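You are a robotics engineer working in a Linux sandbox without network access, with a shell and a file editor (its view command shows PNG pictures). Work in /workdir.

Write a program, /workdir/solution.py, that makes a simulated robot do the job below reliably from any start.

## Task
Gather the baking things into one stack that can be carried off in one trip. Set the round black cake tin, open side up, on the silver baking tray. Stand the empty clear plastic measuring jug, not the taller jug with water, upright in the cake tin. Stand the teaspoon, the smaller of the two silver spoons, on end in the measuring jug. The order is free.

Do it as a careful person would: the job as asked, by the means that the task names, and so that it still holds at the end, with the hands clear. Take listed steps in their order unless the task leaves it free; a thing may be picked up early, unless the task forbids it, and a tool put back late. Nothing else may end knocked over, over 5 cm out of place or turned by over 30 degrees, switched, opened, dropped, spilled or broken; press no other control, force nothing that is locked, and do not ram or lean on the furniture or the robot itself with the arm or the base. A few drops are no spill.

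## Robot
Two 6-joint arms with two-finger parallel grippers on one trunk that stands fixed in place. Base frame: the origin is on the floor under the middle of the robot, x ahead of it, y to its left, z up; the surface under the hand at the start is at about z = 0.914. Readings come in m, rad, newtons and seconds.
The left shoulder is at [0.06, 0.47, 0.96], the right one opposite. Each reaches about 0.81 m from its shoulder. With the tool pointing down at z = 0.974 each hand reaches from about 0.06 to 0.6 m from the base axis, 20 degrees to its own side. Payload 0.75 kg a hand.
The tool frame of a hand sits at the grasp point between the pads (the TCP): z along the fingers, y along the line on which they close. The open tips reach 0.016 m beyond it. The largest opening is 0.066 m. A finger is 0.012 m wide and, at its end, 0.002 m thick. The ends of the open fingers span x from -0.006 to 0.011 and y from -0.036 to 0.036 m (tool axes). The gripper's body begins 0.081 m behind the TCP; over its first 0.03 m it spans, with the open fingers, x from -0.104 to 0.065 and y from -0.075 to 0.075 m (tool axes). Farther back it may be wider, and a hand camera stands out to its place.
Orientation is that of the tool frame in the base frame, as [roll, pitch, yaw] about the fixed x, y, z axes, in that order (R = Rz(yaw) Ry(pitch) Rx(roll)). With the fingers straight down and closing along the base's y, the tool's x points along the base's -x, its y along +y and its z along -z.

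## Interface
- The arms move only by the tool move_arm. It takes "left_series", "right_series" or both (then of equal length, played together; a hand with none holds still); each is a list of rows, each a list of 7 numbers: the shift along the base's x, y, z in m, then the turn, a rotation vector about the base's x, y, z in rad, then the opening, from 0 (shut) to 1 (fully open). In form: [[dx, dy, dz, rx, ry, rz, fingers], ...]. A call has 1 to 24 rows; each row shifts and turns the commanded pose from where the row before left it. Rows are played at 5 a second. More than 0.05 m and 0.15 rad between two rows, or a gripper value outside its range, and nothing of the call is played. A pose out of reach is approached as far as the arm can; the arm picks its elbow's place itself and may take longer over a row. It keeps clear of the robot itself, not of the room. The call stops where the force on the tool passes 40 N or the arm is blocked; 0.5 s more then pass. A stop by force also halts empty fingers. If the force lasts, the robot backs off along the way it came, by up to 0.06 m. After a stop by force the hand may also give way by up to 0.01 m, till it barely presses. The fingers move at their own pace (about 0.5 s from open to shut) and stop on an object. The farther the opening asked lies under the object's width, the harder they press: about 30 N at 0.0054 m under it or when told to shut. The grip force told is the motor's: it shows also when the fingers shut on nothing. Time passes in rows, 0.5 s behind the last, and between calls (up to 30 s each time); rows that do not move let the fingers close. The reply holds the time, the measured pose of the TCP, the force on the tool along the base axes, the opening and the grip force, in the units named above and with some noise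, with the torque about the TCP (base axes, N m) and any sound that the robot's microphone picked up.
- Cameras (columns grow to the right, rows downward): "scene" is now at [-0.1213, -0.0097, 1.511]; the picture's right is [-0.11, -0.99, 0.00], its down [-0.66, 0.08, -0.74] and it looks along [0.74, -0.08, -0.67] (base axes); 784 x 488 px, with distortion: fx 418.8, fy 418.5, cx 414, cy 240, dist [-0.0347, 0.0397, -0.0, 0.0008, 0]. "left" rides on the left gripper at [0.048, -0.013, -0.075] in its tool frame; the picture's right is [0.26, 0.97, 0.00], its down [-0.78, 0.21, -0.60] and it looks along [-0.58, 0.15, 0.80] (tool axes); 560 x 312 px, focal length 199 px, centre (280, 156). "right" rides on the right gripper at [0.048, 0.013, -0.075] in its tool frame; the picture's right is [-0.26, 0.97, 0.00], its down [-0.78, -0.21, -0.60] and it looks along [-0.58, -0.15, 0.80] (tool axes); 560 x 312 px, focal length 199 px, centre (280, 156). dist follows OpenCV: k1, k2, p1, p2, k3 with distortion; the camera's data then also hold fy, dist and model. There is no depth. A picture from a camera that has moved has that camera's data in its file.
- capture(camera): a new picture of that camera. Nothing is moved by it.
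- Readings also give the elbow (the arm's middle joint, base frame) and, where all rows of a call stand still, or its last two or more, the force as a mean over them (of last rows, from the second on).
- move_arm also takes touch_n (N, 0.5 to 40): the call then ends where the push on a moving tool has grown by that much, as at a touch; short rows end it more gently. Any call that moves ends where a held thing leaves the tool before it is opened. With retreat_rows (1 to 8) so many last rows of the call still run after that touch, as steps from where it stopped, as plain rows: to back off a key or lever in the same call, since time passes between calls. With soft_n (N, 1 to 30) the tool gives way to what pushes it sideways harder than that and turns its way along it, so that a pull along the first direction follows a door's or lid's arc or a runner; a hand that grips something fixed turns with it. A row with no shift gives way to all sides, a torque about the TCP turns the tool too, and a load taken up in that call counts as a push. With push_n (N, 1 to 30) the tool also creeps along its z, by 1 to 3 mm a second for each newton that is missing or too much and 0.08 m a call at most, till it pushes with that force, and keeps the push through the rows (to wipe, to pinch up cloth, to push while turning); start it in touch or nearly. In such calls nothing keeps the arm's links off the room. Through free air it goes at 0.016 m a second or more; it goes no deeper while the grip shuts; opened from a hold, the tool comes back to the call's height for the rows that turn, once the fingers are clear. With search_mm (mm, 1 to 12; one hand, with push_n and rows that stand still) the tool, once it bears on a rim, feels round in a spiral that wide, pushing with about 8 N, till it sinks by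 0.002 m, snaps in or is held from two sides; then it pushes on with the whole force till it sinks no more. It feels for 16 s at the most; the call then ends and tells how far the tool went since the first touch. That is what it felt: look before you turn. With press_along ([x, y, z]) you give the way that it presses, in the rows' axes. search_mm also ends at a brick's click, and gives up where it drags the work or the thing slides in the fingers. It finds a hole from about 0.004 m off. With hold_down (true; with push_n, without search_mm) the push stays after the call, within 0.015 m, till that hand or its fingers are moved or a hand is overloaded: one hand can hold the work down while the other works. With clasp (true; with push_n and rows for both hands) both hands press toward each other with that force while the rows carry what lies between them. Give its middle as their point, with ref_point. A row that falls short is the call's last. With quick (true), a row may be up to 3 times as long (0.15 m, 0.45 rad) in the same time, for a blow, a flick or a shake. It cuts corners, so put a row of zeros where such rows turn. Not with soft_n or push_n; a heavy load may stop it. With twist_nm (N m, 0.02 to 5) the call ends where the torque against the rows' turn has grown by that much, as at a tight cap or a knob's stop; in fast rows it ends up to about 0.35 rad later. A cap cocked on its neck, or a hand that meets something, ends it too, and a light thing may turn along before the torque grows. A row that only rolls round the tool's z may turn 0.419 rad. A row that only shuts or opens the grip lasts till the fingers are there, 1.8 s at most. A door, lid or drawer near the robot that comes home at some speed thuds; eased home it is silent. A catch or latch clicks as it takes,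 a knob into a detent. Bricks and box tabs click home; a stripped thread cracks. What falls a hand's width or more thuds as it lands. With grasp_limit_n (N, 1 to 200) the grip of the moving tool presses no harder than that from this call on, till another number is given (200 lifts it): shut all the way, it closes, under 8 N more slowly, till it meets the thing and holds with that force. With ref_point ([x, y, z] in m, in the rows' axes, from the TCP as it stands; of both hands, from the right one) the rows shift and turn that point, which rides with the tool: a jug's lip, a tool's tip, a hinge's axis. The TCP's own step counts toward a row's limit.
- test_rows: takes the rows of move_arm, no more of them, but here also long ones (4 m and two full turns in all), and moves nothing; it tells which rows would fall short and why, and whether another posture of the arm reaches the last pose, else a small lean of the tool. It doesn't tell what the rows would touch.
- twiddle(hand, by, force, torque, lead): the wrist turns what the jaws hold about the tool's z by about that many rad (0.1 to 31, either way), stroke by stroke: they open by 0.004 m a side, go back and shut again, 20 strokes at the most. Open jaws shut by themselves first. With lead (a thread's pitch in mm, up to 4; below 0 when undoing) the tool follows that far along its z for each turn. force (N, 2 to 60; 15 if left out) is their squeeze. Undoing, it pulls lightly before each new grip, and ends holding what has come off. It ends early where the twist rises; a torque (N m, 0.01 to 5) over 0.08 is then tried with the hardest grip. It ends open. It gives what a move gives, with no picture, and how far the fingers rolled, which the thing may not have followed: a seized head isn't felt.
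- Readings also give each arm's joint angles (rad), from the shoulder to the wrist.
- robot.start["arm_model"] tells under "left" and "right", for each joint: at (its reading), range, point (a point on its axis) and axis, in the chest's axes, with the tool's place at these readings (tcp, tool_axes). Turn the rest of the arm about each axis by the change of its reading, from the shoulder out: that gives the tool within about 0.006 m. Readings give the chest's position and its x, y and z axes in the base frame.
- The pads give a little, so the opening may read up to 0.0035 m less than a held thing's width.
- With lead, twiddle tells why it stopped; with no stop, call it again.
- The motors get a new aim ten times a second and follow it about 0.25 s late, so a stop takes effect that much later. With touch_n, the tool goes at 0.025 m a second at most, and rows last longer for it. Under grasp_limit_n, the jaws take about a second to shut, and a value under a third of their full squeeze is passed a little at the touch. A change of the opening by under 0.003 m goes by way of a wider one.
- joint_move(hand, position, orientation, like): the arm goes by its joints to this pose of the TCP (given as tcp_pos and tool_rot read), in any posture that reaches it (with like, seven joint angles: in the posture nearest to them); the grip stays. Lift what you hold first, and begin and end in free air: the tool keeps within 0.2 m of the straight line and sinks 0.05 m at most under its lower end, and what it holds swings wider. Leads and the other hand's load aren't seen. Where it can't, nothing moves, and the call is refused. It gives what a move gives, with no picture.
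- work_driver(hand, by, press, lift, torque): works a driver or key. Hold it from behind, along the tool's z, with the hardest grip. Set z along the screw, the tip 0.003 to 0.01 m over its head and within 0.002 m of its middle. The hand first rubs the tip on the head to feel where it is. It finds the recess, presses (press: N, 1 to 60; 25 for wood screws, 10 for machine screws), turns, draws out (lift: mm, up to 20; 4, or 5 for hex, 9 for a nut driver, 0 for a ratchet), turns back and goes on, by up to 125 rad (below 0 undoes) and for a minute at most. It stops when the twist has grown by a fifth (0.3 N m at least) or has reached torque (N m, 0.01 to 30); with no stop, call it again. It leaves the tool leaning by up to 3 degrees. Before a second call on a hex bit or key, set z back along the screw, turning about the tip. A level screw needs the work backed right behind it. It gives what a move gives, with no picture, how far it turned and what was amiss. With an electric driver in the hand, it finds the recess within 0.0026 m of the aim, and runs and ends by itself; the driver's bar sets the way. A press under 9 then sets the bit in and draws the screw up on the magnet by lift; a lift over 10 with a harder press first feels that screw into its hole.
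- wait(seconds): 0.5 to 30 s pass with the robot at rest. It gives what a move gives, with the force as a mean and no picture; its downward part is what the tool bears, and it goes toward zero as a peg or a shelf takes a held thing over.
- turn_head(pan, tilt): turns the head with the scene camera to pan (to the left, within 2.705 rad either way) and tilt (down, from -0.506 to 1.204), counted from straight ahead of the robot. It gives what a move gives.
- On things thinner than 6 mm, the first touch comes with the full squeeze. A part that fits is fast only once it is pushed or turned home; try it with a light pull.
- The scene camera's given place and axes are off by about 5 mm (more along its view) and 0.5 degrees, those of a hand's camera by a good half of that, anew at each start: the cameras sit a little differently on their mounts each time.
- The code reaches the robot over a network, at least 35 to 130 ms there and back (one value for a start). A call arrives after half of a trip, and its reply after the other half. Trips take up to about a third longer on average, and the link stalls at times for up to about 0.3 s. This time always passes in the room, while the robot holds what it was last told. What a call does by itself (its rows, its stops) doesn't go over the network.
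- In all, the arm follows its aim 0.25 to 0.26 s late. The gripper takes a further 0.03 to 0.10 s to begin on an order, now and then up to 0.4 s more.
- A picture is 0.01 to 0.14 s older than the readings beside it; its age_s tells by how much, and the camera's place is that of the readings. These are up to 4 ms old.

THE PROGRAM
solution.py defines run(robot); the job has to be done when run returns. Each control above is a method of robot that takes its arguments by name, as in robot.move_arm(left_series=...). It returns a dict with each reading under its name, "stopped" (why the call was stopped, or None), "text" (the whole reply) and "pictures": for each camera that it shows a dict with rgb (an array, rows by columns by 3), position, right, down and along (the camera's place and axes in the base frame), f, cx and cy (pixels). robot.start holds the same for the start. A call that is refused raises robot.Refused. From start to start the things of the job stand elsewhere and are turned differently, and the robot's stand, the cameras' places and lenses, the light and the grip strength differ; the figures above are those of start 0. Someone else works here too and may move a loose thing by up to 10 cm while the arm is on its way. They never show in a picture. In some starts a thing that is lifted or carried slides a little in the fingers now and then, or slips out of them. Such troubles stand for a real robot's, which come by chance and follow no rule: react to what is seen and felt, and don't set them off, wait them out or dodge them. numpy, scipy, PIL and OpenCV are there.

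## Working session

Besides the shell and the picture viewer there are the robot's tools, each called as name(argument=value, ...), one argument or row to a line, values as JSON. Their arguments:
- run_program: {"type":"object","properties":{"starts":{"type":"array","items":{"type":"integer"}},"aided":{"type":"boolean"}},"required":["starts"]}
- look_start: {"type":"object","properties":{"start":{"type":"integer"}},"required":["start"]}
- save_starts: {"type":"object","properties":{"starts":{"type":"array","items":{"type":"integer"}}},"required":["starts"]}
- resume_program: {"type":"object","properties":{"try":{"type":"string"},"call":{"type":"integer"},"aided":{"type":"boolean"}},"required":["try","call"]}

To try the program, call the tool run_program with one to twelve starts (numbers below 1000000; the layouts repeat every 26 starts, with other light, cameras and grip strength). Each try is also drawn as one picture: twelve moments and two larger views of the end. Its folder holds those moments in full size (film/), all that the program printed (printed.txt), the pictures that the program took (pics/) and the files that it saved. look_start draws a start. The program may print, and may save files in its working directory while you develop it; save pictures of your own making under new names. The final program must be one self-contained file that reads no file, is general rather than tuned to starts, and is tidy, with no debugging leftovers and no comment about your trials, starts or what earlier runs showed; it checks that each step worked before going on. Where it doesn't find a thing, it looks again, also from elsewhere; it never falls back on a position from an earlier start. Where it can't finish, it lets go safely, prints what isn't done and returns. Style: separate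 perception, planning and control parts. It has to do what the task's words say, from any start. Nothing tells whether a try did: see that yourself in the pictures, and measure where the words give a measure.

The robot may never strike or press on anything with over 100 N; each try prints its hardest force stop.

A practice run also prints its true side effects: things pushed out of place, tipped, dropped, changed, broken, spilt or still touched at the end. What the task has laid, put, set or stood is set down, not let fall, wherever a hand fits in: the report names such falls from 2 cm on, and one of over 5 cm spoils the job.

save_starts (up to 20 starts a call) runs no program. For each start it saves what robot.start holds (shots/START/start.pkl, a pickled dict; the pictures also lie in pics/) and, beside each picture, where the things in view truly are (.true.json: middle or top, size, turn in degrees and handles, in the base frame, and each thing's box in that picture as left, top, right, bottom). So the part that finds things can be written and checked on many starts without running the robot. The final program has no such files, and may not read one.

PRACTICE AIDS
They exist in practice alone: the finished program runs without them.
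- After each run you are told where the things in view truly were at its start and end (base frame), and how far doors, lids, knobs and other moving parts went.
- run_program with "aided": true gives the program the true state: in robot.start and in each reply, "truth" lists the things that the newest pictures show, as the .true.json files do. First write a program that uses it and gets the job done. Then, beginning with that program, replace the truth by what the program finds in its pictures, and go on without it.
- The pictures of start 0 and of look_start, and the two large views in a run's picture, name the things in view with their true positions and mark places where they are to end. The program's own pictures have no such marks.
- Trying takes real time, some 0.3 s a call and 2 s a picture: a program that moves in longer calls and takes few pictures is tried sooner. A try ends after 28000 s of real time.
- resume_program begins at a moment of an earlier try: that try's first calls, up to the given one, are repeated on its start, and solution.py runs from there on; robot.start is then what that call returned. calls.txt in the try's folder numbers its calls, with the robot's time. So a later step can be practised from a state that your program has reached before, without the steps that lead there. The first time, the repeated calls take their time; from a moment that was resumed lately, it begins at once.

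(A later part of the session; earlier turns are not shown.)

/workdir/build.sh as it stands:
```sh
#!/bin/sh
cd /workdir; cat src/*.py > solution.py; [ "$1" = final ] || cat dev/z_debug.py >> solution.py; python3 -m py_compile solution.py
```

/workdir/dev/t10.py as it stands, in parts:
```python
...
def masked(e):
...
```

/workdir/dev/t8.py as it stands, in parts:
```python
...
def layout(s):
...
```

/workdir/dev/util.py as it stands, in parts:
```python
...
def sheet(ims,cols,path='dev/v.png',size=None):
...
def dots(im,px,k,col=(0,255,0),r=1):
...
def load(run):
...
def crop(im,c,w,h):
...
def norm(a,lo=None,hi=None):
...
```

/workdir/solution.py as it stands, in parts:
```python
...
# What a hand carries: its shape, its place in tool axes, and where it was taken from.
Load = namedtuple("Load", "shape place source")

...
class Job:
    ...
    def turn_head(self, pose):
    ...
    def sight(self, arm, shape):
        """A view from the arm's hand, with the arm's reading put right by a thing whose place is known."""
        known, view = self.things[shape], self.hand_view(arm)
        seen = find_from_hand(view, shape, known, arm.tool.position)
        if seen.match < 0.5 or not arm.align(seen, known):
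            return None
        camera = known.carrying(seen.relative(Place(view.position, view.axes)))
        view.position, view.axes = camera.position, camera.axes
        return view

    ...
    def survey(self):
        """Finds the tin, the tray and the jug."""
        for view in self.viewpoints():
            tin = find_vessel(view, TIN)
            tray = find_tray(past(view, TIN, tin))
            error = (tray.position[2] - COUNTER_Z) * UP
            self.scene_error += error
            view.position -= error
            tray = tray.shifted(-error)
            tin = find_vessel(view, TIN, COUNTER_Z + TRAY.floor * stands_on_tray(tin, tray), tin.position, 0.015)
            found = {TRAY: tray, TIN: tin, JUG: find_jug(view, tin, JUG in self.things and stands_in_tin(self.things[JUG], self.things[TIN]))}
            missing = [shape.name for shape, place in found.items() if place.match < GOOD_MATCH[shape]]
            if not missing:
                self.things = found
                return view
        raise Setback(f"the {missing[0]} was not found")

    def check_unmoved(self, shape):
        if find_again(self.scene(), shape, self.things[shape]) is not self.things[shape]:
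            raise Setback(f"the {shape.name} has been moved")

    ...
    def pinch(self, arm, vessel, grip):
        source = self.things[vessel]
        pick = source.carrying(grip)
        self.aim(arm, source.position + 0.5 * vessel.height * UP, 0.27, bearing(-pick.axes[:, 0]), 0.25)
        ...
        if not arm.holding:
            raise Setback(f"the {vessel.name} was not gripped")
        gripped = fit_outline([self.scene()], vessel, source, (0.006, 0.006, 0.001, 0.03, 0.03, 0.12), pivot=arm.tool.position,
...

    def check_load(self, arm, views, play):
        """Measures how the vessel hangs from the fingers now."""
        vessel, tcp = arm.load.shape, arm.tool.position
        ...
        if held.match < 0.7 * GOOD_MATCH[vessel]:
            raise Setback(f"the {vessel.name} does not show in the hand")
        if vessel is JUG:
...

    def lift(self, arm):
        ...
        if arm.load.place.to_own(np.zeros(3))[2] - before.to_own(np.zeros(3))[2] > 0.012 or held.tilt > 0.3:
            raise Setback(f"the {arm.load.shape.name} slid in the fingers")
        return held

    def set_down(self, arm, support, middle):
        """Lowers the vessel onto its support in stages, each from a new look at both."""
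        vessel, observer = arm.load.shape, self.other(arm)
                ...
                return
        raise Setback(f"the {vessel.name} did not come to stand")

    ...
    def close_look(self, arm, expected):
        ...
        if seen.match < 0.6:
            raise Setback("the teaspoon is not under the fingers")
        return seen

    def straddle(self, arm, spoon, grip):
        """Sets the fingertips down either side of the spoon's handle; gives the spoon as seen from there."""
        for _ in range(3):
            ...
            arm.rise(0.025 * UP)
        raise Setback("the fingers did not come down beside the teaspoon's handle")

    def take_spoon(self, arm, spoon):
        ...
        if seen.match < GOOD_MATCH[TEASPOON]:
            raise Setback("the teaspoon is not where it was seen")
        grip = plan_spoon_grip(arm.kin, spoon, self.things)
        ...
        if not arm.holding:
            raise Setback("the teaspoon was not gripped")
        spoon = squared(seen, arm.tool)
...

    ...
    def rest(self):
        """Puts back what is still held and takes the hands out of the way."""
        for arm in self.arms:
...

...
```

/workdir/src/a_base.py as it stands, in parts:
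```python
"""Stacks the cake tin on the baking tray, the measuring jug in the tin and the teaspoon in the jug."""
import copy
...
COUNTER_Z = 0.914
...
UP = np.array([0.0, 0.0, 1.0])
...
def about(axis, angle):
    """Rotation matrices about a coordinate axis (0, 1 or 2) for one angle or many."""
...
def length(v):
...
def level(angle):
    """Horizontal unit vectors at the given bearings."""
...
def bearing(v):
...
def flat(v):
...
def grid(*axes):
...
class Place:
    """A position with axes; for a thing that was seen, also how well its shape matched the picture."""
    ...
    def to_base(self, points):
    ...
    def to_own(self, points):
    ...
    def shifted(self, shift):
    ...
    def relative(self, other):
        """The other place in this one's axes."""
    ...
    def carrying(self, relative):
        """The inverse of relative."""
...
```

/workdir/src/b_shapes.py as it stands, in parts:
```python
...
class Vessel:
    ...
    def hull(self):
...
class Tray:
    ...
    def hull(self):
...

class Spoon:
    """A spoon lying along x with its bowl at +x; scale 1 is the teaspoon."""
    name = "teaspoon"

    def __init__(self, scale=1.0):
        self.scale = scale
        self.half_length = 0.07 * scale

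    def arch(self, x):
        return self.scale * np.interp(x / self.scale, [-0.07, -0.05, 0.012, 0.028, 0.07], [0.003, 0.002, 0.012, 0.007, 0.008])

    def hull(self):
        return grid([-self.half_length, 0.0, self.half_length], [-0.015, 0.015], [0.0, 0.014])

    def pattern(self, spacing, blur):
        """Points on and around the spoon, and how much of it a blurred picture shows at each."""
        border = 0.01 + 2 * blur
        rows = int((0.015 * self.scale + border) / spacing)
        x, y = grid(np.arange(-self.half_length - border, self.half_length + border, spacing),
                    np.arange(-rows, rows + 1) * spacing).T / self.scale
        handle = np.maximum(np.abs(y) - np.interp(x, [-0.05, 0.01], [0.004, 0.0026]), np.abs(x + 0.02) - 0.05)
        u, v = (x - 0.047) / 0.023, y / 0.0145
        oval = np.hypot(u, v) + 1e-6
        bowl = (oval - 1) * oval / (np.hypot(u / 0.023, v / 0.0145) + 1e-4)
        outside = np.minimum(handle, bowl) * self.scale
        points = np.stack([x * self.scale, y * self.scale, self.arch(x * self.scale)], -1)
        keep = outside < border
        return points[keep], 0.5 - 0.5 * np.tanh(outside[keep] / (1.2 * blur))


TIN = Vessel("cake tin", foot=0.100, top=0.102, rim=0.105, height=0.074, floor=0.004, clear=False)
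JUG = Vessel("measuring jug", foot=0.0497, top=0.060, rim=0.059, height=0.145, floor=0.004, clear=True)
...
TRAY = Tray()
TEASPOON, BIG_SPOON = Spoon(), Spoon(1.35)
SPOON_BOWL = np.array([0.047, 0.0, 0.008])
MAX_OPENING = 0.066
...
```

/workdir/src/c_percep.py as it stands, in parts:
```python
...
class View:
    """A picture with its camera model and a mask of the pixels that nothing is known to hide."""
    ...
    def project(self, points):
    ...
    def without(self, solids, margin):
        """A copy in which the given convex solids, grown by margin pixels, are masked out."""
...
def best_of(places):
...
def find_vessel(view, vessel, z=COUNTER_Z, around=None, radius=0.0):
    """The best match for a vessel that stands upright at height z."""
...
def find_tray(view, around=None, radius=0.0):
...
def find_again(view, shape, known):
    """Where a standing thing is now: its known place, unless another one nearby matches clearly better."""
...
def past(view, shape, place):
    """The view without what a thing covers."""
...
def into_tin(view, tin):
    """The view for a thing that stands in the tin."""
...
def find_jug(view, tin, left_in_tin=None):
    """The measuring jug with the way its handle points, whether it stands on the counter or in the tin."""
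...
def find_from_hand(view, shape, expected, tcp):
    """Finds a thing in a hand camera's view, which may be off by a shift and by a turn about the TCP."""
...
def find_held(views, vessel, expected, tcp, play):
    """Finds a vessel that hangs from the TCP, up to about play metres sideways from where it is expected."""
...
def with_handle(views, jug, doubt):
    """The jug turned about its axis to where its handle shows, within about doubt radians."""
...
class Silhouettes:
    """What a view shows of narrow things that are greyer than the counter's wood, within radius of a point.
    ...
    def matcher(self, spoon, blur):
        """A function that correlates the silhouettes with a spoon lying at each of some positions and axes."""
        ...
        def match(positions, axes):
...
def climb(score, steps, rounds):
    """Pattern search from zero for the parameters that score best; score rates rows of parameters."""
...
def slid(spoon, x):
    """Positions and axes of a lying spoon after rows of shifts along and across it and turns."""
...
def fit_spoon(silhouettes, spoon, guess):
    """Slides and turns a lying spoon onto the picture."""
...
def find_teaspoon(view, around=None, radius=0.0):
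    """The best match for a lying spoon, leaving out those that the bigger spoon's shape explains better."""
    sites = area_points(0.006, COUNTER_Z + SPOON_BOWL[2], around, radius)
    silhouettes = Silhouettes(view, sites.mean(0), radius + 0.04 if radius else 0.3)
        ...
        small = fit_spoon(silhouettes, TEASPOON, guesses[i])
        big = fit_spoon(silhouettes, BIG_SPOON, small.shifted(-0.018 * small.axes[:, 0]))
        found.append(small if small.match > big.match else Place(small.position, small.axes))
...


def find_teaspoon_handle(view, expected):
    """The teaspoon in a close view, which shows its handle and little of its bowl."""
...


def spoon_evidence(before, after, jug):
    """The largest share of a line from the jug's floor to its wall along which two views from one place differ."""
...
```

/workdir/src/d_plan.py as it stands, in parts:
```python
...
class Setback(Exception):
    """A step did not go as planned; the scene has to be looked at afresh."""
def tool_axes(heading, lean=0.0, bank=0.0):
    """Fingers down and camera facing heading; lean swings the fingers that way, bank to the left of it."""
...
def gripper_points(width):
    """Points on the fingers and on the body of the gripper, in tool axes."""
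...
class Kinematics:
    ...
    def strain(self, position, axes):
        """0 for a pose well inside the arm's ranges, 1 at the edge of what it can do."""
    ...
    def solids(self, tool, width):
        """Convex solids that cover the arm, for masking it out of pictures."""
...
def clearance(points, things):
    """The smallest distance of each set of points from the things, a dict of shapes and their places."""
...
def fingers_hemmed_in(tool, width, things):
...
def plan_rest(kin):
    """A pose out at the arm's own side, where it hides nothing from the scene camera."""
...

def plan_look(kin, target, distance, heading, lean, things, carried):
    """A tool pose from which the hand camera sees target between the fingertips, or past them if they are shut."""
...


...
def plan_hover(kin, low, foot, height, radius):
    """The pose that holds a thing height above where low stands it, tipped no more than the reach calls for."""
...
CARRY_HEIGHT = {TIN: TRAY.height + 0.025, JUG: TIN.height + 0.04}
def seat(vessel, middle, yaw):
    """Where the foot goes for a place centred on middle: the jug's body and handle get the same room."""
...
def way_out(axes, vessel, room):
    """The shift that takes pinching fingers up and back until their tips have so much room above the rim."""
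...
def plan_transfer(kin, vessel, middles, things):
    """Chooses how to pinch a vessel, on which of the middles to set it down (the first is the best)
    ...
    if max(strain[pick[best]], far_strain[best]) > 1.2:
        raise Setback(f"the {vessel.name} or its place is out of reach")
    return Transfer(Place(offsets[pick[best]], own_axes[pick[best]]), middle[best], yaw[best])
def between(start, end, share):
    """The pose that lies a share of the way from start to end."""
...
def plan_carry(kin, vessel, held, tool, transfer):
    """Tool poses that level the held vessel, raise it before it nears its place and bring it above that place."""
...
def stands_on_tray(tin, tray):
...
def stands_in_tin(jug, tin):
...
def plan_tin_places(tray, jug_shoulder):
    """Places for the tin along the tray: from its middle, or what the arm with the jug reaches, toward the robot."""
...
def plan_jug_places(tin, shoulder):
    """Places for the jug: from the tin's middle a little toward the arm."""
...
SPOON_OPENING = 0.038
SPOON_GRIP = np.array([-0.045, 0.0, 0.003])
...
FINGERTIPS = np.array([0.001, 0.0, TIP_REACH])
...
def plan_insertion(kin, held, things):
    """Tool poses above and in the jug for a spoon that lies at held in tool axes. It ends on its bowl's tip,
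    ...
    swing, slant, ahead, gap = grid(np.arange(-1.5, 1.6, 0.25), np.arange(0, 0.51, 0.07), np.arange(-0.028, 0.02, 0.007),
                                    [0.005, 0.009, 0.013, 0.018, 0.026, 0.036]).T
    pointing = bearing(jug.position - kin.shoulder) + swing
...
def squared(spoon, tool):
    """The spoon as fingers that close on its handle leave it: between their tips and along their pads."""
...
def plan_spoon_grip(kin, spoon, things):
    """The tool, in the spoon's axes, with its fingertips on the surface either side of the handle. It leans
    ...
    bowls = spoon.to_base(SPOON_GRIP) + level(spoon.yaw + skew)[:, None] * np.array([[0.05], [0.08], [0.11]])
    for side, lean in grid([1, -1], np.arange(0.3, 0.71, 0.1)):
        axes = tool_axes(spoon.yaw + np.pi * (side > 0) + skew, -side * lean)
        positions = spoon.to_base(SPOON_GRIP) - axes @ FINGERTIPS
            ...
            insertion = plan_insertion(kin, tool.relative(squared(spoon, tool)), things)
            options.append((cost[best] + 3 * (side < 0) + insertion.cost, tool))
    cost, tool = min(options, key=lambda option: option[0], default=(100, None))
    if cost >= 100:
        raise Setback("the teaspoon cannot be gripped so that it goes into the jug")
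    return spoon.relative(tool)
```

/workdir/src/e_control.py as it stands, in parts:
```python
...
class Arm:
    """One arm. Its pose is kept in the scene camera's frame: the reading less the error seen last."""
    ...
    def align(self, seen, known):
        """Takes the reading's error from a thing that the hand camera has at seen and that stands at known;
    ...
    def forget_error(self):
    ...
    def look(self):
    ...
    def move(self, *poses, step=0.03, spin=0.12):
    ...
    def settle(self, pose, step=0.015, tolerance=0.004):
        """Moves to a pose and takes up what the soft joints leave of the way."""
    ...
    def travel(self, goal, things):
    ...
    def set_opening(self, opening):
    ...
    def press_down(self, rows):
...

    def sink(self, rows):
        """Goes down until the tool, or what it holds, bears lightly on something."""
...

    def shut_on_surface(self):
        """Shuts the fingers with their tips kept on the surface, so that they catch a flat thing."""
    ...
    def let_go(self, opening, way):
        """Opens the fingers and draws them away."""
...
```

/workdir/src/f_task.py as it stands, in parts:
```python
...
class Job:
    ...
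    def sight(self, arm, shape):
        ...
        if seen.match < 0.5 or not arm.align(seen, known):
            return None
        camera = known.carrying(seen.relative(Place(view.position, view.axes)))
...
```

```bash
cd /workdir && python3 - <<'EOF'
from dev.ed import *
between('c_percep.py','def fit_spoon','def find_teaspoon(','''def fit_spoon(silhouettes, spoon, guess, trials=np.zeros((1, 3)), doubt=np.inf):
    """Slides and turns a lying spoon onto the picture, from the best of some trial moves on.
    Doubt is the shift along the spoon that would cost the whole match."""
    coarse, fine = (silhouettes.matcher(spoon, blur) for blur in (0.003, max(0.8 / silhouettes.scale, 0.001)))

    def score(match, x):
        return match(*slid(guess, x)) - (x[:, 0] / doubt) ** 2

    first = trials[np.argmax(score(coarse, trials))]
    x, value = climb(lambda x: score(fine, first + x), (0.004, 0.002, 0.04), 3)
    (position,), (axes,) = slid(guess, (first + x)[None])
    return Place(position, axes, value)


''')
between('c_percep.py','    silhouettes = Silhouettes(view, expected.position','def spoon_evidence','''    trials = grid(np.linspace(-0.03, 0.03, 21), np.linspace(-0.021, 0.021, 15), [-0.08, 0, 0.08])
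    return fit_spoon(Silhouettes(view, expected.position, 0.06, least_share=0.35), TEASPOON, expected, trials, 0.065)


''')
EOF
cat > dev/t13.py <<'EOF'
"""spoon evidence for pairs of survey pictures, and best counter match"""
from dev.t10 import *
def one(d):
    L=[e for e in load(d[5:]) if 'survey' in e['tag'] and 'jb' in e['truth'] and np.linalg.norm((e['truth']['tin'][0]-e['truth']['jb'][0])[:2])<0.06]; o=[]
    for a,b in list(zip(L,L[1:]))[-2:]:
        T=b['truth']; v=masked(b)[0]; tin=find_vessel(v,TIN,.918,T['tin'][0],0.02); jug=Place(T['jb'][0]-.004*UP+flat(tin.position-T['tin'][0]))
        w=past(past(past(v,TIN,tin),JUG,jug),TRAY,Place(*b['things']['baking tray'])); s=find_teaspoon(w)
        o.append((bool(T['spoon'][0][2]>.96),round(float(spoon_evidence(masked(a)[0],v,jug)),2),round(float(s.match),2)))
    return o
if __name__=='__main__':
    R=sum(Pool(2).map(one,sorted(sum((glob.glob(f'runs/{p}*') for p in sys.argv[1:]),[]))),[])
    for k in (False,True): print(k,sorted(r[1] for r in R if r[0]==k),'\n   ',sorted(r[2] for r in R if r[0]==k))
EOF
export OMP_NUM_THREADS=1; python3 -m dev.t12 014_start12 015_start1[0357]; python3 -m dev.t13 011 014 015
```

```text
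014_start12 | 25:-11,0 .79>79 26:-23,5 .74>73 27:-14,5 .70>70 28:-11,5 .66>74
015_start10 | 17:-7,-2 .89>89 18:-8,-1 .90>90 19:0,-2 .95>94 20:0,-2 .95>95
015_start13 | 20:-9,-5 .87>87 21:-12,-6 .88>89 22:-3,-6 .96>94 23:-2,-6 .95>95
015_start15 | 22:6,4 .84>84 23:10,-1 .83>82 24:19,-3 .84>79 25:7,0 .63>65
015_start17 | 17:-2,2 .84>84 18:-2,1 .60>74 | 20:-3,2 .85>85 21:-3,1 .59>73 | 23:-2,2 .84>84 24:-2,1 .59>75
False [0.0, 0.0, 0.0, 0.0, 0.0, 0.0, 0.05, 0.05, 0.05, 0.07] 
    [0.79, 0.87, 0.89, 0.89, 0.9, 0.9, 0.9, 0.92, 0.93, 0.94]
True [0.88, 0.95, 0.95, 1.0, 1.0, 1.0, 1.0, 1.0, 1.0, 1.0, 1.0, 1.0, 1.0, 1.0, 1.0, 1.0, 1.0, 1.0, 1.0, 1.0, 1.0] 
    [0.58, 0.66, 0.67, 0.68, 0.68, 0.68, 0.69, 0.69, 0.7, 0.7, 0.7, 0.71, 0.71, 0.72, 0.72, 0.72, 0.72, 0.74, 0.75, 0.76, 0.78]
```

```bash
cd /workdir && cat > dev/t14.py <<'EOF'
"""planner with things moved by up to 10 cm"""
from dev.t8 import *
def one(s):
    P=layout(s); rng=np.random.default_rng(s); o=[]
    if 'jb' not in P: P['jb']=P['measuring jug'].shifted(-0.0147*P['measuring jug'].axes[:,0])
    th={TIN:P['cake tin'],TRAY:P['baking tray'],JUG:P['jb']}
    def moved(p,shape):
        while True:
            q=Place(p.position+rng.uniform(.05,.1)*level(rng.uniform(0,7)),about(2,p.yaw+rng.uniform(-.3,.3)))
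            if clearance(q.to_base(shape.hull()),{k:v for k,v in th.items() if k is not shape})>0.01 and q.position[0]>min(P['teaspoon'].position[0],P['baking tray'].position[0]-.19): return q
    for v,K in ((TIN,KR),(JUG,KL)):
        mid=lambda: plan_tin_places(th[TRAY],KL.shoulder) if v is TIN else plan_jug_places(th[TIN],KL.shoulder)
        for k in range(4):
            q=moved(th[v],v)
            try: assert plan_transfer(K,v,mid(),{**th,v:q})
            except (Setback,AssertionError): o.append(f"{v.name} {np.round(q.position[:2],2)} {np.degrees(q.yaw):.0f}")
        p=plan_transfer(K,v,mid(),th); th[v]=Place(seat(v,p.middle,p.yaw),about(2,p.yaw))
    for k in range(6):
        q=moved(P['teaspoon'],TEASPOON)
        try: assert plan_spoon_grip(KL,q,th)
        except (Setback,AssertionError): o.append(f"spoon {np.round(q.position[:2]-th[TIN].position[:2],2)} {np.degrees(q.yaw):.0f}")
    return f"{s} {'; '.join(o)}\n" if o else ''
if __name__=='__main__': print(''.join(Pool(2).map(one,range(26))))
EOF
export OMP_NUM_THREADS=1; time python3 -m dev.t14
```

```text
12 spoon [-0.07  0.22] 119
17 spoon [-0.03  0.22] 123
22 measuring jug [0.78 0.33] -140; measuring jug [0.76 0.35] -136
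23 measuring jug [0.73 0.23] -171

real	2m17.562s
user	3m36.472s
sys	0m38.197s
```

```bash
cd /workdir && python3 - <<'EOF'
from dev.ed import *
between('b_shapes.py','class Spoon:','TIN = Vessel','''class Spoon:
    """A spoon lying along x with its bowl at +x, its length and width given as multiples of the teaspoon's."""
    name = "teaspoon"

    def __init__(self, longer=1.0, wider=1.0):
        self.longer, self.wider = longer, wider
        self.half_length = 0.07 * longer

    def hull(self):
        return grid([-self.half_length, 0.0, self.half_length], [-0.015, 0.015], [0.0, 0.014])

    def pattern(self, spacing, blur):
        """Points on and around the spoon, and how much of it a blurred picture shows at each."""
        border = 0.01 + 2 * blur
        rows = int((0.015 * self.wider + border) / spacing)
        x, y = grid(np.arange(-self.half_length - border, self.half_length + border, spacing), np.arange(-rows, rows + 1) * spacing).T
        along = x / self.longer
        z = self.longer * np.interp(along, [-0.07, -0.05, 0.012, 0.028, 0.07], [0.003, 0.002, 0.012, 0.007, 0.008])
        handle = np.maximum(np.abs(y) - self.longer * np.interp(along, [-0.05, 0.01], [0.004, 0.0026]),
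                            self.longer * (np.abs(along + 0.02) - 0.05))
        a, b = 0.023 * self.longer, 0.0145 * self.wider
        u, v = (x - self.half_length + a) / a, y / b
        oval = np.hypot(u, v) + 1e-6
        outside = np.minimum(handle, (oval - 1) * oval / (np.hypot(u / a, v / b) + 1e-4))
        keep = outside < border
        return np.stack([x, y, z], -1)[keep], 0.5 - 0.5 * np.tanh(outside[keep] / (1.2 * blur))


''')
sub('b_shapes.py','TEASPOON, BIG_SPOON = Spoon(), Spoon(1.35)','TEASPOON = Spoon()\nLONGER_CUTLERY = [Spoon(1.35, 1.35), Spoon(1.35, 0.9)]')
between('c_percep.py','def find_teaspoon(','    sites = area','''def find_teaspoon(view, around=None, radius=0.0, doubted=()):
    """The best match for a lying spoon, leaving out those that longer cutlery explains better.
    A match counts for less at the doubted positions."""
''')
between('c_percep.py','        big = fit_spoon','def find_teaspoon_handle','''        rival = best_of(fit_spoon(silhouettes, shape, small, grid([-0.024, -0.018, -0.012], [0], [0])) for shape in LONGER_CUTLERY)
        found.append(small if small.match > rival.match else Place(small.position, small.axes))
    return max(found, key=lambda spoon: spoon.match - 0.1 * sum(length(spoon.position - p) < 0.03 for p in doubted))


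''')
between('d_plan.py','    for side, lean in grid([1, -1], np.arange(0.3','        axes = tool_axes(spoon.yaw','''    for side, lean in grid([1, -1], [0.6, 0.5, 0.7, 0.4, 0.3, 0.15]):
''')
between('d_plan.py','            options.append((cost[best] + 3','\n    return spoon.relative(tool)','''            options.append((cost[best] + 3 * (side < 0) + insertion.cost, tool))
            if options[-1][0] < 2:
                break
    cost, tool = min(options, key=lambda option: option[0], default=(100, None))''')
sub('d_plan.py','    return spoon.relative(tool)','    return spoon.relative(tool) if cost < 100 else None')
sub('d_plan.py','0.026, 0.036]','0.026, 0.034, 0.042]')
sub('d_plan.py','''        raise Setback(f"the {vessel.name} or its place is out of reach")''','        return None')
EOF
export OMP_NUM_THREADS=1; python3 -m dev.t13 011 014 015; python3 -m dev.t6 | tail -5 | cut -c1-600; sed -i 's/range(26))))$/eval(sys.argv[1]))))/' dev/t14.py; python3 -m dev.t14 12,17
```

```text
False [0.0, 0.0, 0.0, 0.0, 0.0, 0.0, 0.05, 0.05, 0.05, 0.07] 
    [0.79, 0.87, 0.89, 0.89, 0.9, 0.9, 0.9, 0.92, 0.93, 0.94]
True [0.88, 0.95, 0.95, 1.0, 1.0, 1.0, 1.0, 1.0, 1.0, 1.0, 1.0, 1.0, 1.0, 1.0, 1.0, 1.0, 1.0, 1.0, 1.0, 1.0, 1.0] 
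    [0.58, 0.66, 0.67, 0.68, 0.68, 0.68, 0.69, 0.69, 0.7, 0.7, 0.7, 0.71, 0.71, 0.72, 0.72, 0.72, 0.72, 0.74, 0.75, 0.76, 0.78]
24 0.91 -3,-4 1d  false 0.66 at [ 0.62 -0.27] || 25 0.90 3,5 -0d  false 0.74 at [0.58 0.21]
26 0.89 -13,-2 2d  false 0.54 at [0.69 0.11] || 27 0.91 5,0 -1d  false 0.71 at [0.63 0.74]
28 0.86 -8,1 -2d  false 0.66 at [0.64 0.3 ] || 29 0.84 5,2 -3d  false 0.62 at [0.86 0.05]
30 0.91 -5,-1 1d  false 0.72 at [0.61 0.69] || 31 0.92 -6,-5 -1d  false 0.71 at [0.65 0.69]
52 0.86 -3,3 1d  false 0.75 at [0.61 0.64] || 53 0.92 -4,-10 0d  false 0.73 at [0.61 0.74]
```

```bash
cd /workdir && cat > dev/t11.py <<'EOF'
from dev.t10 import *
ims=[]
for r in ('015_start15','015_start10','015_start8','014_start12'):
    b=load(r)[-1]; v=masked(b)[0]
    for s in (TIN,JUG,TRAY): v=past(v,s,Place(*b['things'][s.name]))
    f=find_teaspoon(v); S=Silhouettes(v,np.array([.53,.03,.92]),0.3); c=v.project(f.position)
    p,w=TEASPOON.pattern(0.003,0.001); im=dots(up(v.rgb,4),v.project(f.to_base(p[w>.5]))[::3],4)
    ims+=[lab(crop(im,c*4,420,240),f'{f.match:.2f} {np.round(f.position[:2],2)}'),crop(up(norm(S.image*S.usable+.3*(1-S.usable),0,1),4),c*4,420,240)]
sheet(ims,4)
EOF
python3 -m dev.t11
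```

```text
(no output)
```

View /workdir/dev/v.png

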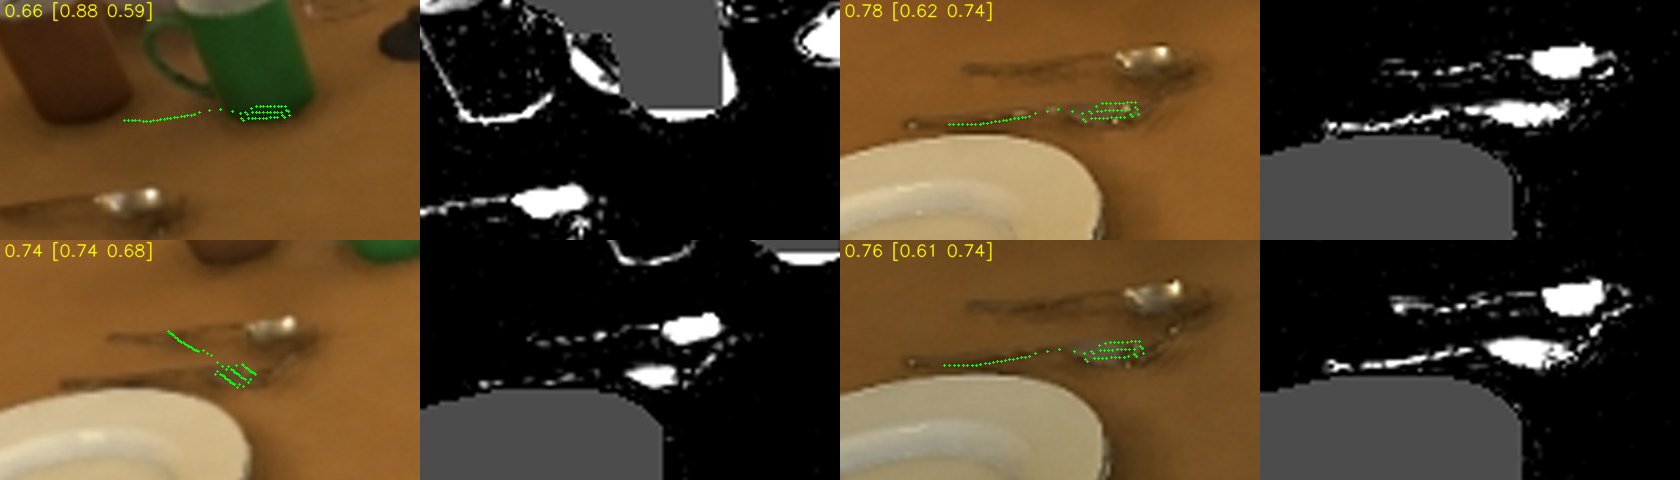

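```bash
cd /workdir && python3 - <<'EOF'
from dev.ed import *
sub('c_percep.py','''        found.append(small if small.match > rival.match else Place(small.position, small.axes))
''','''        coarseness = max(length(small.position - view.position) / CUTLERY_RANGE, 1)
        found.append(Place(small.position, small.axes, small.match / coarseness * (small.match > rival.match)))
''')
sub('c_percep.py','def find_teaspoon(','''CUTLERY_RANGE = 1.0  # from farther away, kinds of cutlery look more and more alike


def find_teaspoon(''')
between('e_control.py','    def sink(','    def shut_on_surface','''    def sink(self, rows, lowest):
        """Goes down until the tool, or what it holds, bears lightly on something; tells whether it did above lowest."""
        self.press_down(rows)
        while self.tool.position[2] > lowest:
            before = self.tool.position[2]
            self.press_down(4)
            if before - self.tool.position[2] < 0.0012:
                return True
        return False

    def touch_down(self, z):
        """Sets the fingertips on the surface at height z and takes the reading's error from that.
        Beyond the surface's edge they stop a little below it."""
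        reach = self.tool.position[2] - self.tool.to_base(gripper_points(self.width)[0])[:, 2].min()
        if self.sink(10, z + reach - 0.018):
            self.shift_error = self.shift_error + (self.tool.position[2] - reach - z) * UP

''')
EOF
cat > src/f_task.py <<'EOF'


# ============================== the job ==============================

# What a hand carries: its shape, its place in tool axes, and where it was taken from.
Load = namedtuple("Load", "shape place source")

HEAD_POSES = [(0.0, 0.8), (0.4, 0.75), (-0.4, 0.75)]
GOOD_MATCH = {TIN: 0.5, TRAY: 0.5, JUG: 0.36, TEASPOON: 0.7}
STEPS = ("the cake tin on the baking tray", "the measuring jug in the cake tin", "the teaspoon in the measuring jug")
MAX_ROUNDS = 16


class Job:
    def __init__(self, robot):
        self.robot = robot
        self.arms = [Arm(robot, "left"), Arm(robot, "right")]
        self.things = {}
        self.steps_done = 0
        self.head_pose = None
        self.scene_error = np.zeros(3)
        self.overview = None
        self.empty_jug_view = None
        self.no_spoon_at = []

    def other(self, arm):
        return self.arms[1 - self.arms.index(arm)]

    def choose_arm(self, shape, place, planner):
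        """The nearest arm for which the planner finds a way, with its plan."""
        for arm in sorted(self.arms, key=lambda arm: length(place.position - arm.kin.shoulder)):
            plan = planner(arm.kin)
            if plan:
                return arm, plan
        raise Setback(f"no arm can take the {shape.name} to its place")

    # ---------- looking ----------

    def scene(self, head_pose=None):
        if head_pose not in (None, self.head_pose):
            self.robot.turn_head(pan=head_pose[0], tilt=head_pose[1])
            self.head_pose = head_pose
        view = View(self.robot.capture(camera="scene")["pictures"]["scene"])
        view.position -= self.scene_error
        return view.without([solid for arm in self.arms for solid in arm.kin.solids(arm.tool, arm.width)], 5)

    def hand_view(self, arm):
        other = self.other(arm)
        return arm.look().without(other.kin.solids(other.tool, other.width), 5)

    def aim(self, arm, target, distance, heading, lean):
        arm.travel(plan_look(arm.kin, target, distance, heading, lean, self.things, arm.carried), self.things)

    def sight(self, arm, shape):
        """A view from the arm's hand, with the arm's reading put right by a thing whose place is known."""
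        known, view = self.things[shape], self.hand_view(arm)
        seen = find_from_hand(view, shape, known, arm.tool.position)
        if seen.match < 0.5 or not arm.align(seen, known):
            return None
        camera = known.carrying(seen.relative(Place(view.position, view.axes)))
        view.position, view.axes = camera.position, camera.axes
        return view

    def viewpoints(self):
        """Views of the counter, as many as are asked for: the overview, then with the head turned, then from the hands."""
        yield self.overview
        for head_pose in HEAD_POSES[1:] + HEAD_POSES[:1]:
            yield self.scene(head_pose)
        for arm in self.arms:
            for pose in plan_search(arm.kin):
                arm.travel(pose, self.things)
                view = self.hand_view(arm)
                self.rest()
                yield view

    def survey(self):
        """Finds the tin, the tray and the jug."""
        left_in_tin = self.things[JUG] if self.things and stands_in_tin(self.things[JUG], self.things[TIN]) else None
        self.overview, found = self.scene(HEAD_POSES[0]), {}
        for view in self.viewpoints():
            tin, tray = found.get(TIN) or find_vessel(view, TIN), found.get(TRAY)
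            if not tray:
                tray = find_tray(past(view, TIN, tin))
                error = (tray.position[2] - COUNTER_Z) * UP
                tray = tray.shifted(-error)
                if view is self.overview and tray.match > GOOD_MATCH[TRAY]:
                    self.scene_error += error
                    view.position -= error
            tin = found.get(TIN) or find_vessel(view, TIN, COUNTER_Z + TRAY.floor * stands_on_tray(tin, tray), tin.position, 0.015)
            jug = found.get(JUG) or find_jug(view, tin, left_in_tin)
            found = {shape: place for shape, place in ((TRAY, tray), (TIN, tin), (JUG, jug)) if place.match > GOOD_MATCH[shape]}
            if len(found) == 3:
                self.things = found
                return
        raise Setback(" and ".join(f"the {shape.name}" for shape in (TRAY, TIN, JUG) if shape not in found) + " could not be found")

    def check_unmoved(self, shape):
        if find_again(self.scene(), shape, self.things[shape]) is not self.things[shape]:
            raise Setback(f"the {shape.name} has been moved")

    # ---------- tin and jug ----------

    def pinch(self, arm, vessel, grip):
        source = self.things[vessel]
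        pick = source.carrying(grip)
        self.aim(arm, source.position + 0.5 * vessel.height * UP, 0.27, bearing(-pick.axes[:, 0]), 0.25)
        self.sight(arm, vessel)
        arm.travel(pick.shifted(way_out(pick.axes, vessel, 0.035)), self.things)
        self.check_unmoved(vessel)
        arm.settle(pick)
        arm.set_opening(0)
        if not arm.holding:
            raise Setback(f"the {vessel.name} was not gripped")
        gripped = find_pinched(self.scene(), vessel, source, arm.tool.position)
        arm.load = Load(vessel, arm.tool.relative(gripped), source)

    def check_load(self, arm, views, play):
        """Measures how the vessel hangs from the fingers now."""
        vessel, tcp = arm.load.shape, arm.tool.position
        held = find_held(views, vessel, arm.tool.carrying(arm.load.place), tcp, play)
        if held.match < 0.6 * GOOD_MATCH[vessel]:
            raise Setback(f"the {vessel.name} does not show in the hand")
        if vessel is JUG:
            held = with_handle(views, held, 0.7)
        arm.load = arm.load._replace(place=arm.tool.relative(held))
        return held

    def lift(self, arm):
        before = arm.load.place
        arm.settle(arm.tool.shifted(0.045 * UP), tolerance=0.015)
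        held = self.check_load(arm, [self.scene()], 0.002)
        if arm.load.place.to_own(np.zeros(3))[2] - before.to_own(np.zeros(3))[2] > 0.012 or held.tilt > 0.3:
            raise Setback(f"the {arm.load.shape.name} slid in the fingers")
        return held

    def set_down(self, arm, support, middle):
        """Lowers the vessel onto its support in stages, each from a new look at both."""
        vessel, observer = arm.load.shape, self.other(arm)
        spot = self.things[support].to_own(middle)
        if vessel is JUG:
            self.aim(observer, middle + 0.06 * UP, 0.33, -1.3 * np.sign(observer.kin.shoulder[1]), 0.5)
        for _ in range(7):
            views = [self.scene()]
            self.things[support] = find_again(past(views[0], vessel, arm.tool.carrying(arm.load.place)), support, self.things[support])
            if vessel is JUG:
                views = [into_tin(view, self.things[TIN]) for view in views + [self.sight(observer, TIN)] if view]
            held = self.check_load(arm, views, 0.01)
            target = Place(seat(vessel, self.things[support].to_base(spot), held.yaw), about(2, held.yaw))
            low, gap = target.carrying(held.relative(arm.tool)), held.position[2] - target.position[2]
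            hover = plan_hover(arm.kin, low, target.position, min(gap, support.height + 0.015), vessel.foot)
            if gap > support.height + 0.005 and length(flat(target.position - held.position)) > 0.014:
                arm.move(hover, step=0.015)
            elif gap > 0.035:
                arm.move(hover, low.shifted(0.018 * UP), step=0.012)
            else:
                arm.move(low.shifted(0.004 * UP), step=0.006)
                arm.sink(4, low.position[2] - 0.02)
                if arm.tool.position[2] > low.position[2] + 0.015:
                    break
                self.things[vessel] = target
                arm.let_go(0.05, way_out(arm.tool.axes, vessel, 0.04))
                return
        raise Setback(f"the {vessel.name} did not come to stand")

    def transfer(self, vessel, support, middles):
        """Takes the vessel to one of the places on its support that middles gives for an arm."""
        arm, plan = self.choose_arm(vessel, self.things[vessel], lambda kin: plan_transfer(kin, vessel, middles(kin), self.things))
        self.pinch(arm, vessel, plan.grip)
        held = self.lift(arm)
        arm.move(*plan_carry(arm.kin, vessel, held, arm.tool, plan))
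        self.set_down(arm, support, plan.middle)

    # ---------- teaspoon ----------

    def lying_spoon(self, view):
        for shape, place in self.things.items():
            view = past(view, shape, place)
        return find_teaspoon(view, doubted=self.no_spoon_at)

    def spoon_is_in_jug(self):
        return (self.empty_jug_view is not None and spoon_evidence(self.empty_jug_view, self.overview, self.things[JUG]) > 0.55
                and self.lying_spoon(self.overview).match < 0.8)

    def seek_spoon(self):
        for view in self.viewpoints():
            spoon = self.lying_spoon(view)
            if spoon.match > GOOD_MATCH[TEASPOON]:
                return spoon
        raise Setback("the teaspoon could not be found")

    def close_look(self, arm, expected):
        seen = find_teaspoon_handle(self.hand_view(arm), expected)
        if seen.match < 0.45:
            raise Setback("the teaspoon is not under the fingers")
        return seen

    def straddle(self, arm, spoon, grip):
        """Sets the fingertips down either side of the spoon's handle; gives the spoon as seen from there."""
        for _ in range(3):
            arm.settle(spoon.carrying(grip).shifted(0.014 * UP), step=0.008)
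            arm.touch_down(spoon.position[2])
            spoon = self.close_look(arm, spoon)
            if np.all(np.abs(spoon.to_own(arm.tool.to_base(FINGERTIPS)) - SPOON_GRIP)[:2] < [0.01, 0.008]):
                return spoon
            arm.rise(0.025 * UP)
        raise Setback("the fingers did not come down beside the teaspoon's handle")

    def take_spoon(self, arm, spoon, grip):
        arm.opening = SPOON_OPENING
        self.aim(arm, spoon.position, 0.19, spoon.yaw + np.pi, -0.45)
        seen = find_teaspoon(self.hand_view(arm), spoon.to_base(SPOON_BOWL), 0.05)
        if seen.match < 0.6:
            self.no_spoon_at.append(spoon.position)
            raise Setback("the teaspoon is not where it was seen")
        self.empty_jug_view = self.overview
        arm.travel(seen.carrying(grip).shifted(0.045 * UP), self.things)
        arm.settle(seen.carrying(grip).shifted(0.032 * UP), step=0.008, tolerance=0.006)
        seen = self.straddle(arm, self.close_look(arm, seen), grip)
        arm.shut_on_surface()
        if not arm.holding:
            raise Setback("the teaspoon was not gripped")
        spoon = squared(seen, arm.tool)
        arm.load = Load(TEASPOON, arm.tool.relative(spoon), spoon)
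        arm.rise(0.045 * UP, step=0.012)

    def stand_spoon(self):
        spoon = self.seek_spoon()
        arm, grip = self.choose_arm(TEASPOON, spoon, lambda kin: plan_spoon_grip(kin, spoon, self.things))
        self.take_spoon(arm, spoon, grip)
        tin, jug = self.things[TIN], self.things[JUG]
        self.aim(arm, tin.position + 0.04 * UP, 0.34, bearing(jug.position - arm.kin.shoulder), 0.5)
        self.check_unmoved(TIN)
        self.sight(arm, TIN)
        insertion = plan_insertion(arm.kin, arm.load.place, self.things)
        arm.travel(insertion.above, self.things)
        arm.settle(between(insertion.inside, insertion.above, 0.3), tolerance=0.008)
        arm.move(insertion.inside, step=0.007)
        arm.let_go(0.02, 0.04 * (UP - arm.tool.axes[:, 2]))

    # ---------- the whole ----------

    def put_back(self, arm):
        shape, place, source = arm.load
        back = source.carrying(place.relative(Place(np.zeros(3))))
        if length(flat(back.position - arm.tool.position)) > 0.05:
            held = arm.tool.to_base(arm.carried)
            foot = held[np.argmin(held[:, 2])]
            rise = max(COUNTER_Z + CARRY_HEIGHT.get(shape, JUG.height + 0.045) - foot[2], 0.005)
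            arm.move(plan_hover(arm.kin, arm.tool, foot, rise, 0.03), step=0.015)
            arm.travel(back.shifted(0.04 * UP), {s: p for s, p in self.things.items() if s is not shape})
        arm.settle(back.shifted(0.012 * UP), tolerance=0.008)
        arm.sink(8, back.position[2] - 0.015)

    def rest(self):
        """Puts back what is still held and takes the hands out of the way."""
        for arm in self.arms:
            if arm.load and arm.holding:
                self.put_back(arm)
            if arm.load or fingers_hemmed_in(arm.tool, arm.width, self.things):
                arm.let_go(max(arm.opening, SPOON_OPENING), way_out(arm.tool.axes, TIN, 0.03))
            arm.forget_error()
            goal = plan_rest(arm.kin)
            if length(goal.position - arm.tool.position) > 0.05:
                arm.opening = MAX_OPENING
                arm.travel(goal, self.things)

    def next_step(self):
        """Looks at the scene, notes how many steps are done and does the next."""
        self.rest()
        self.survey()
        tray, tin, jug = (self.things[shape] for shape in (TRAY, TIN, JUG))
        if not stands_on_tray(tin, tray):
            self.steps_done = 0
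            jug_shoulder = min((arm.kin.shoulder for arm in self.arms), key=lambda shoulder: length(shoulder - jug.position))
            self.transfer(TIN, TRAY, lambda kin: plan_tin_places(tray, jug_shoulder))
        elif not stands_in_tin(jug, tin):
            self.steps_done = 1
            self.transfer(JUG, TIN, lambda kin: plan_jug_places(tin, kin.shoulder))
        elif not self.spoon_is_in_jug():
            self.steps_done = 2
            self.stand_spoon()
        else:
            self.steps_done = 3

    def give_up(self):
        """Ends with the hands empty; what cannot be put back is set down where it is."""
        for arm in [None] + self.arms:
            try:
                if arm and arm.load:
                    arm.sink(10, COUNTER_Z)
                    arm.let_go(SPOON_OPENING, 0.08 * UP)
                self.rest()
                return
            except (Setback, self.robot.Refused) as trouble:
                print(f"Could not clear the hands: {trouble}.")

    def work(self):
        for _ in range(MAX_ROUNDS):
            try:
                self.next_step()
            except (Setback, self.robot.Refused) as trouble:
                print(f"Looking again: {trouble}.")
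            if self.steps_done == len(STEPS):
                print("The stack is complete.")
                return
        self.give_up()
        print(f"Not done: {', '.join(STEPS[self.steps_done:])}.")


def run(robot):
    Job(robot).work()
EOF
python3 - <<'EOF'
from dev.ed import *
sub('d_plan.py','def plan_look(','''def plan_search(kin):
    """High poses from which the hand camera sees the counter ahead of the arm and ahead of the robot's middle."""
    swivels = -np.sign(kin.shoulder[1]) * np.array([0.1, 0.7])
    return [Place(kin.shoulder + 0.42 * level(swivel) + 0.3 * UP, tool_axes(swivel, 0.6)) for swivel in swivels]


def plan_look(''')
EOF
./build.sh; python3 - <<'EOF'
from dev.t8 import *
print([KL.strain(p.position,p.axes) for p in plan_search(KL)])
EOF
```

```text
[np.float64(0.41077863338867326), np.float64(0.4107786333886711)]
```

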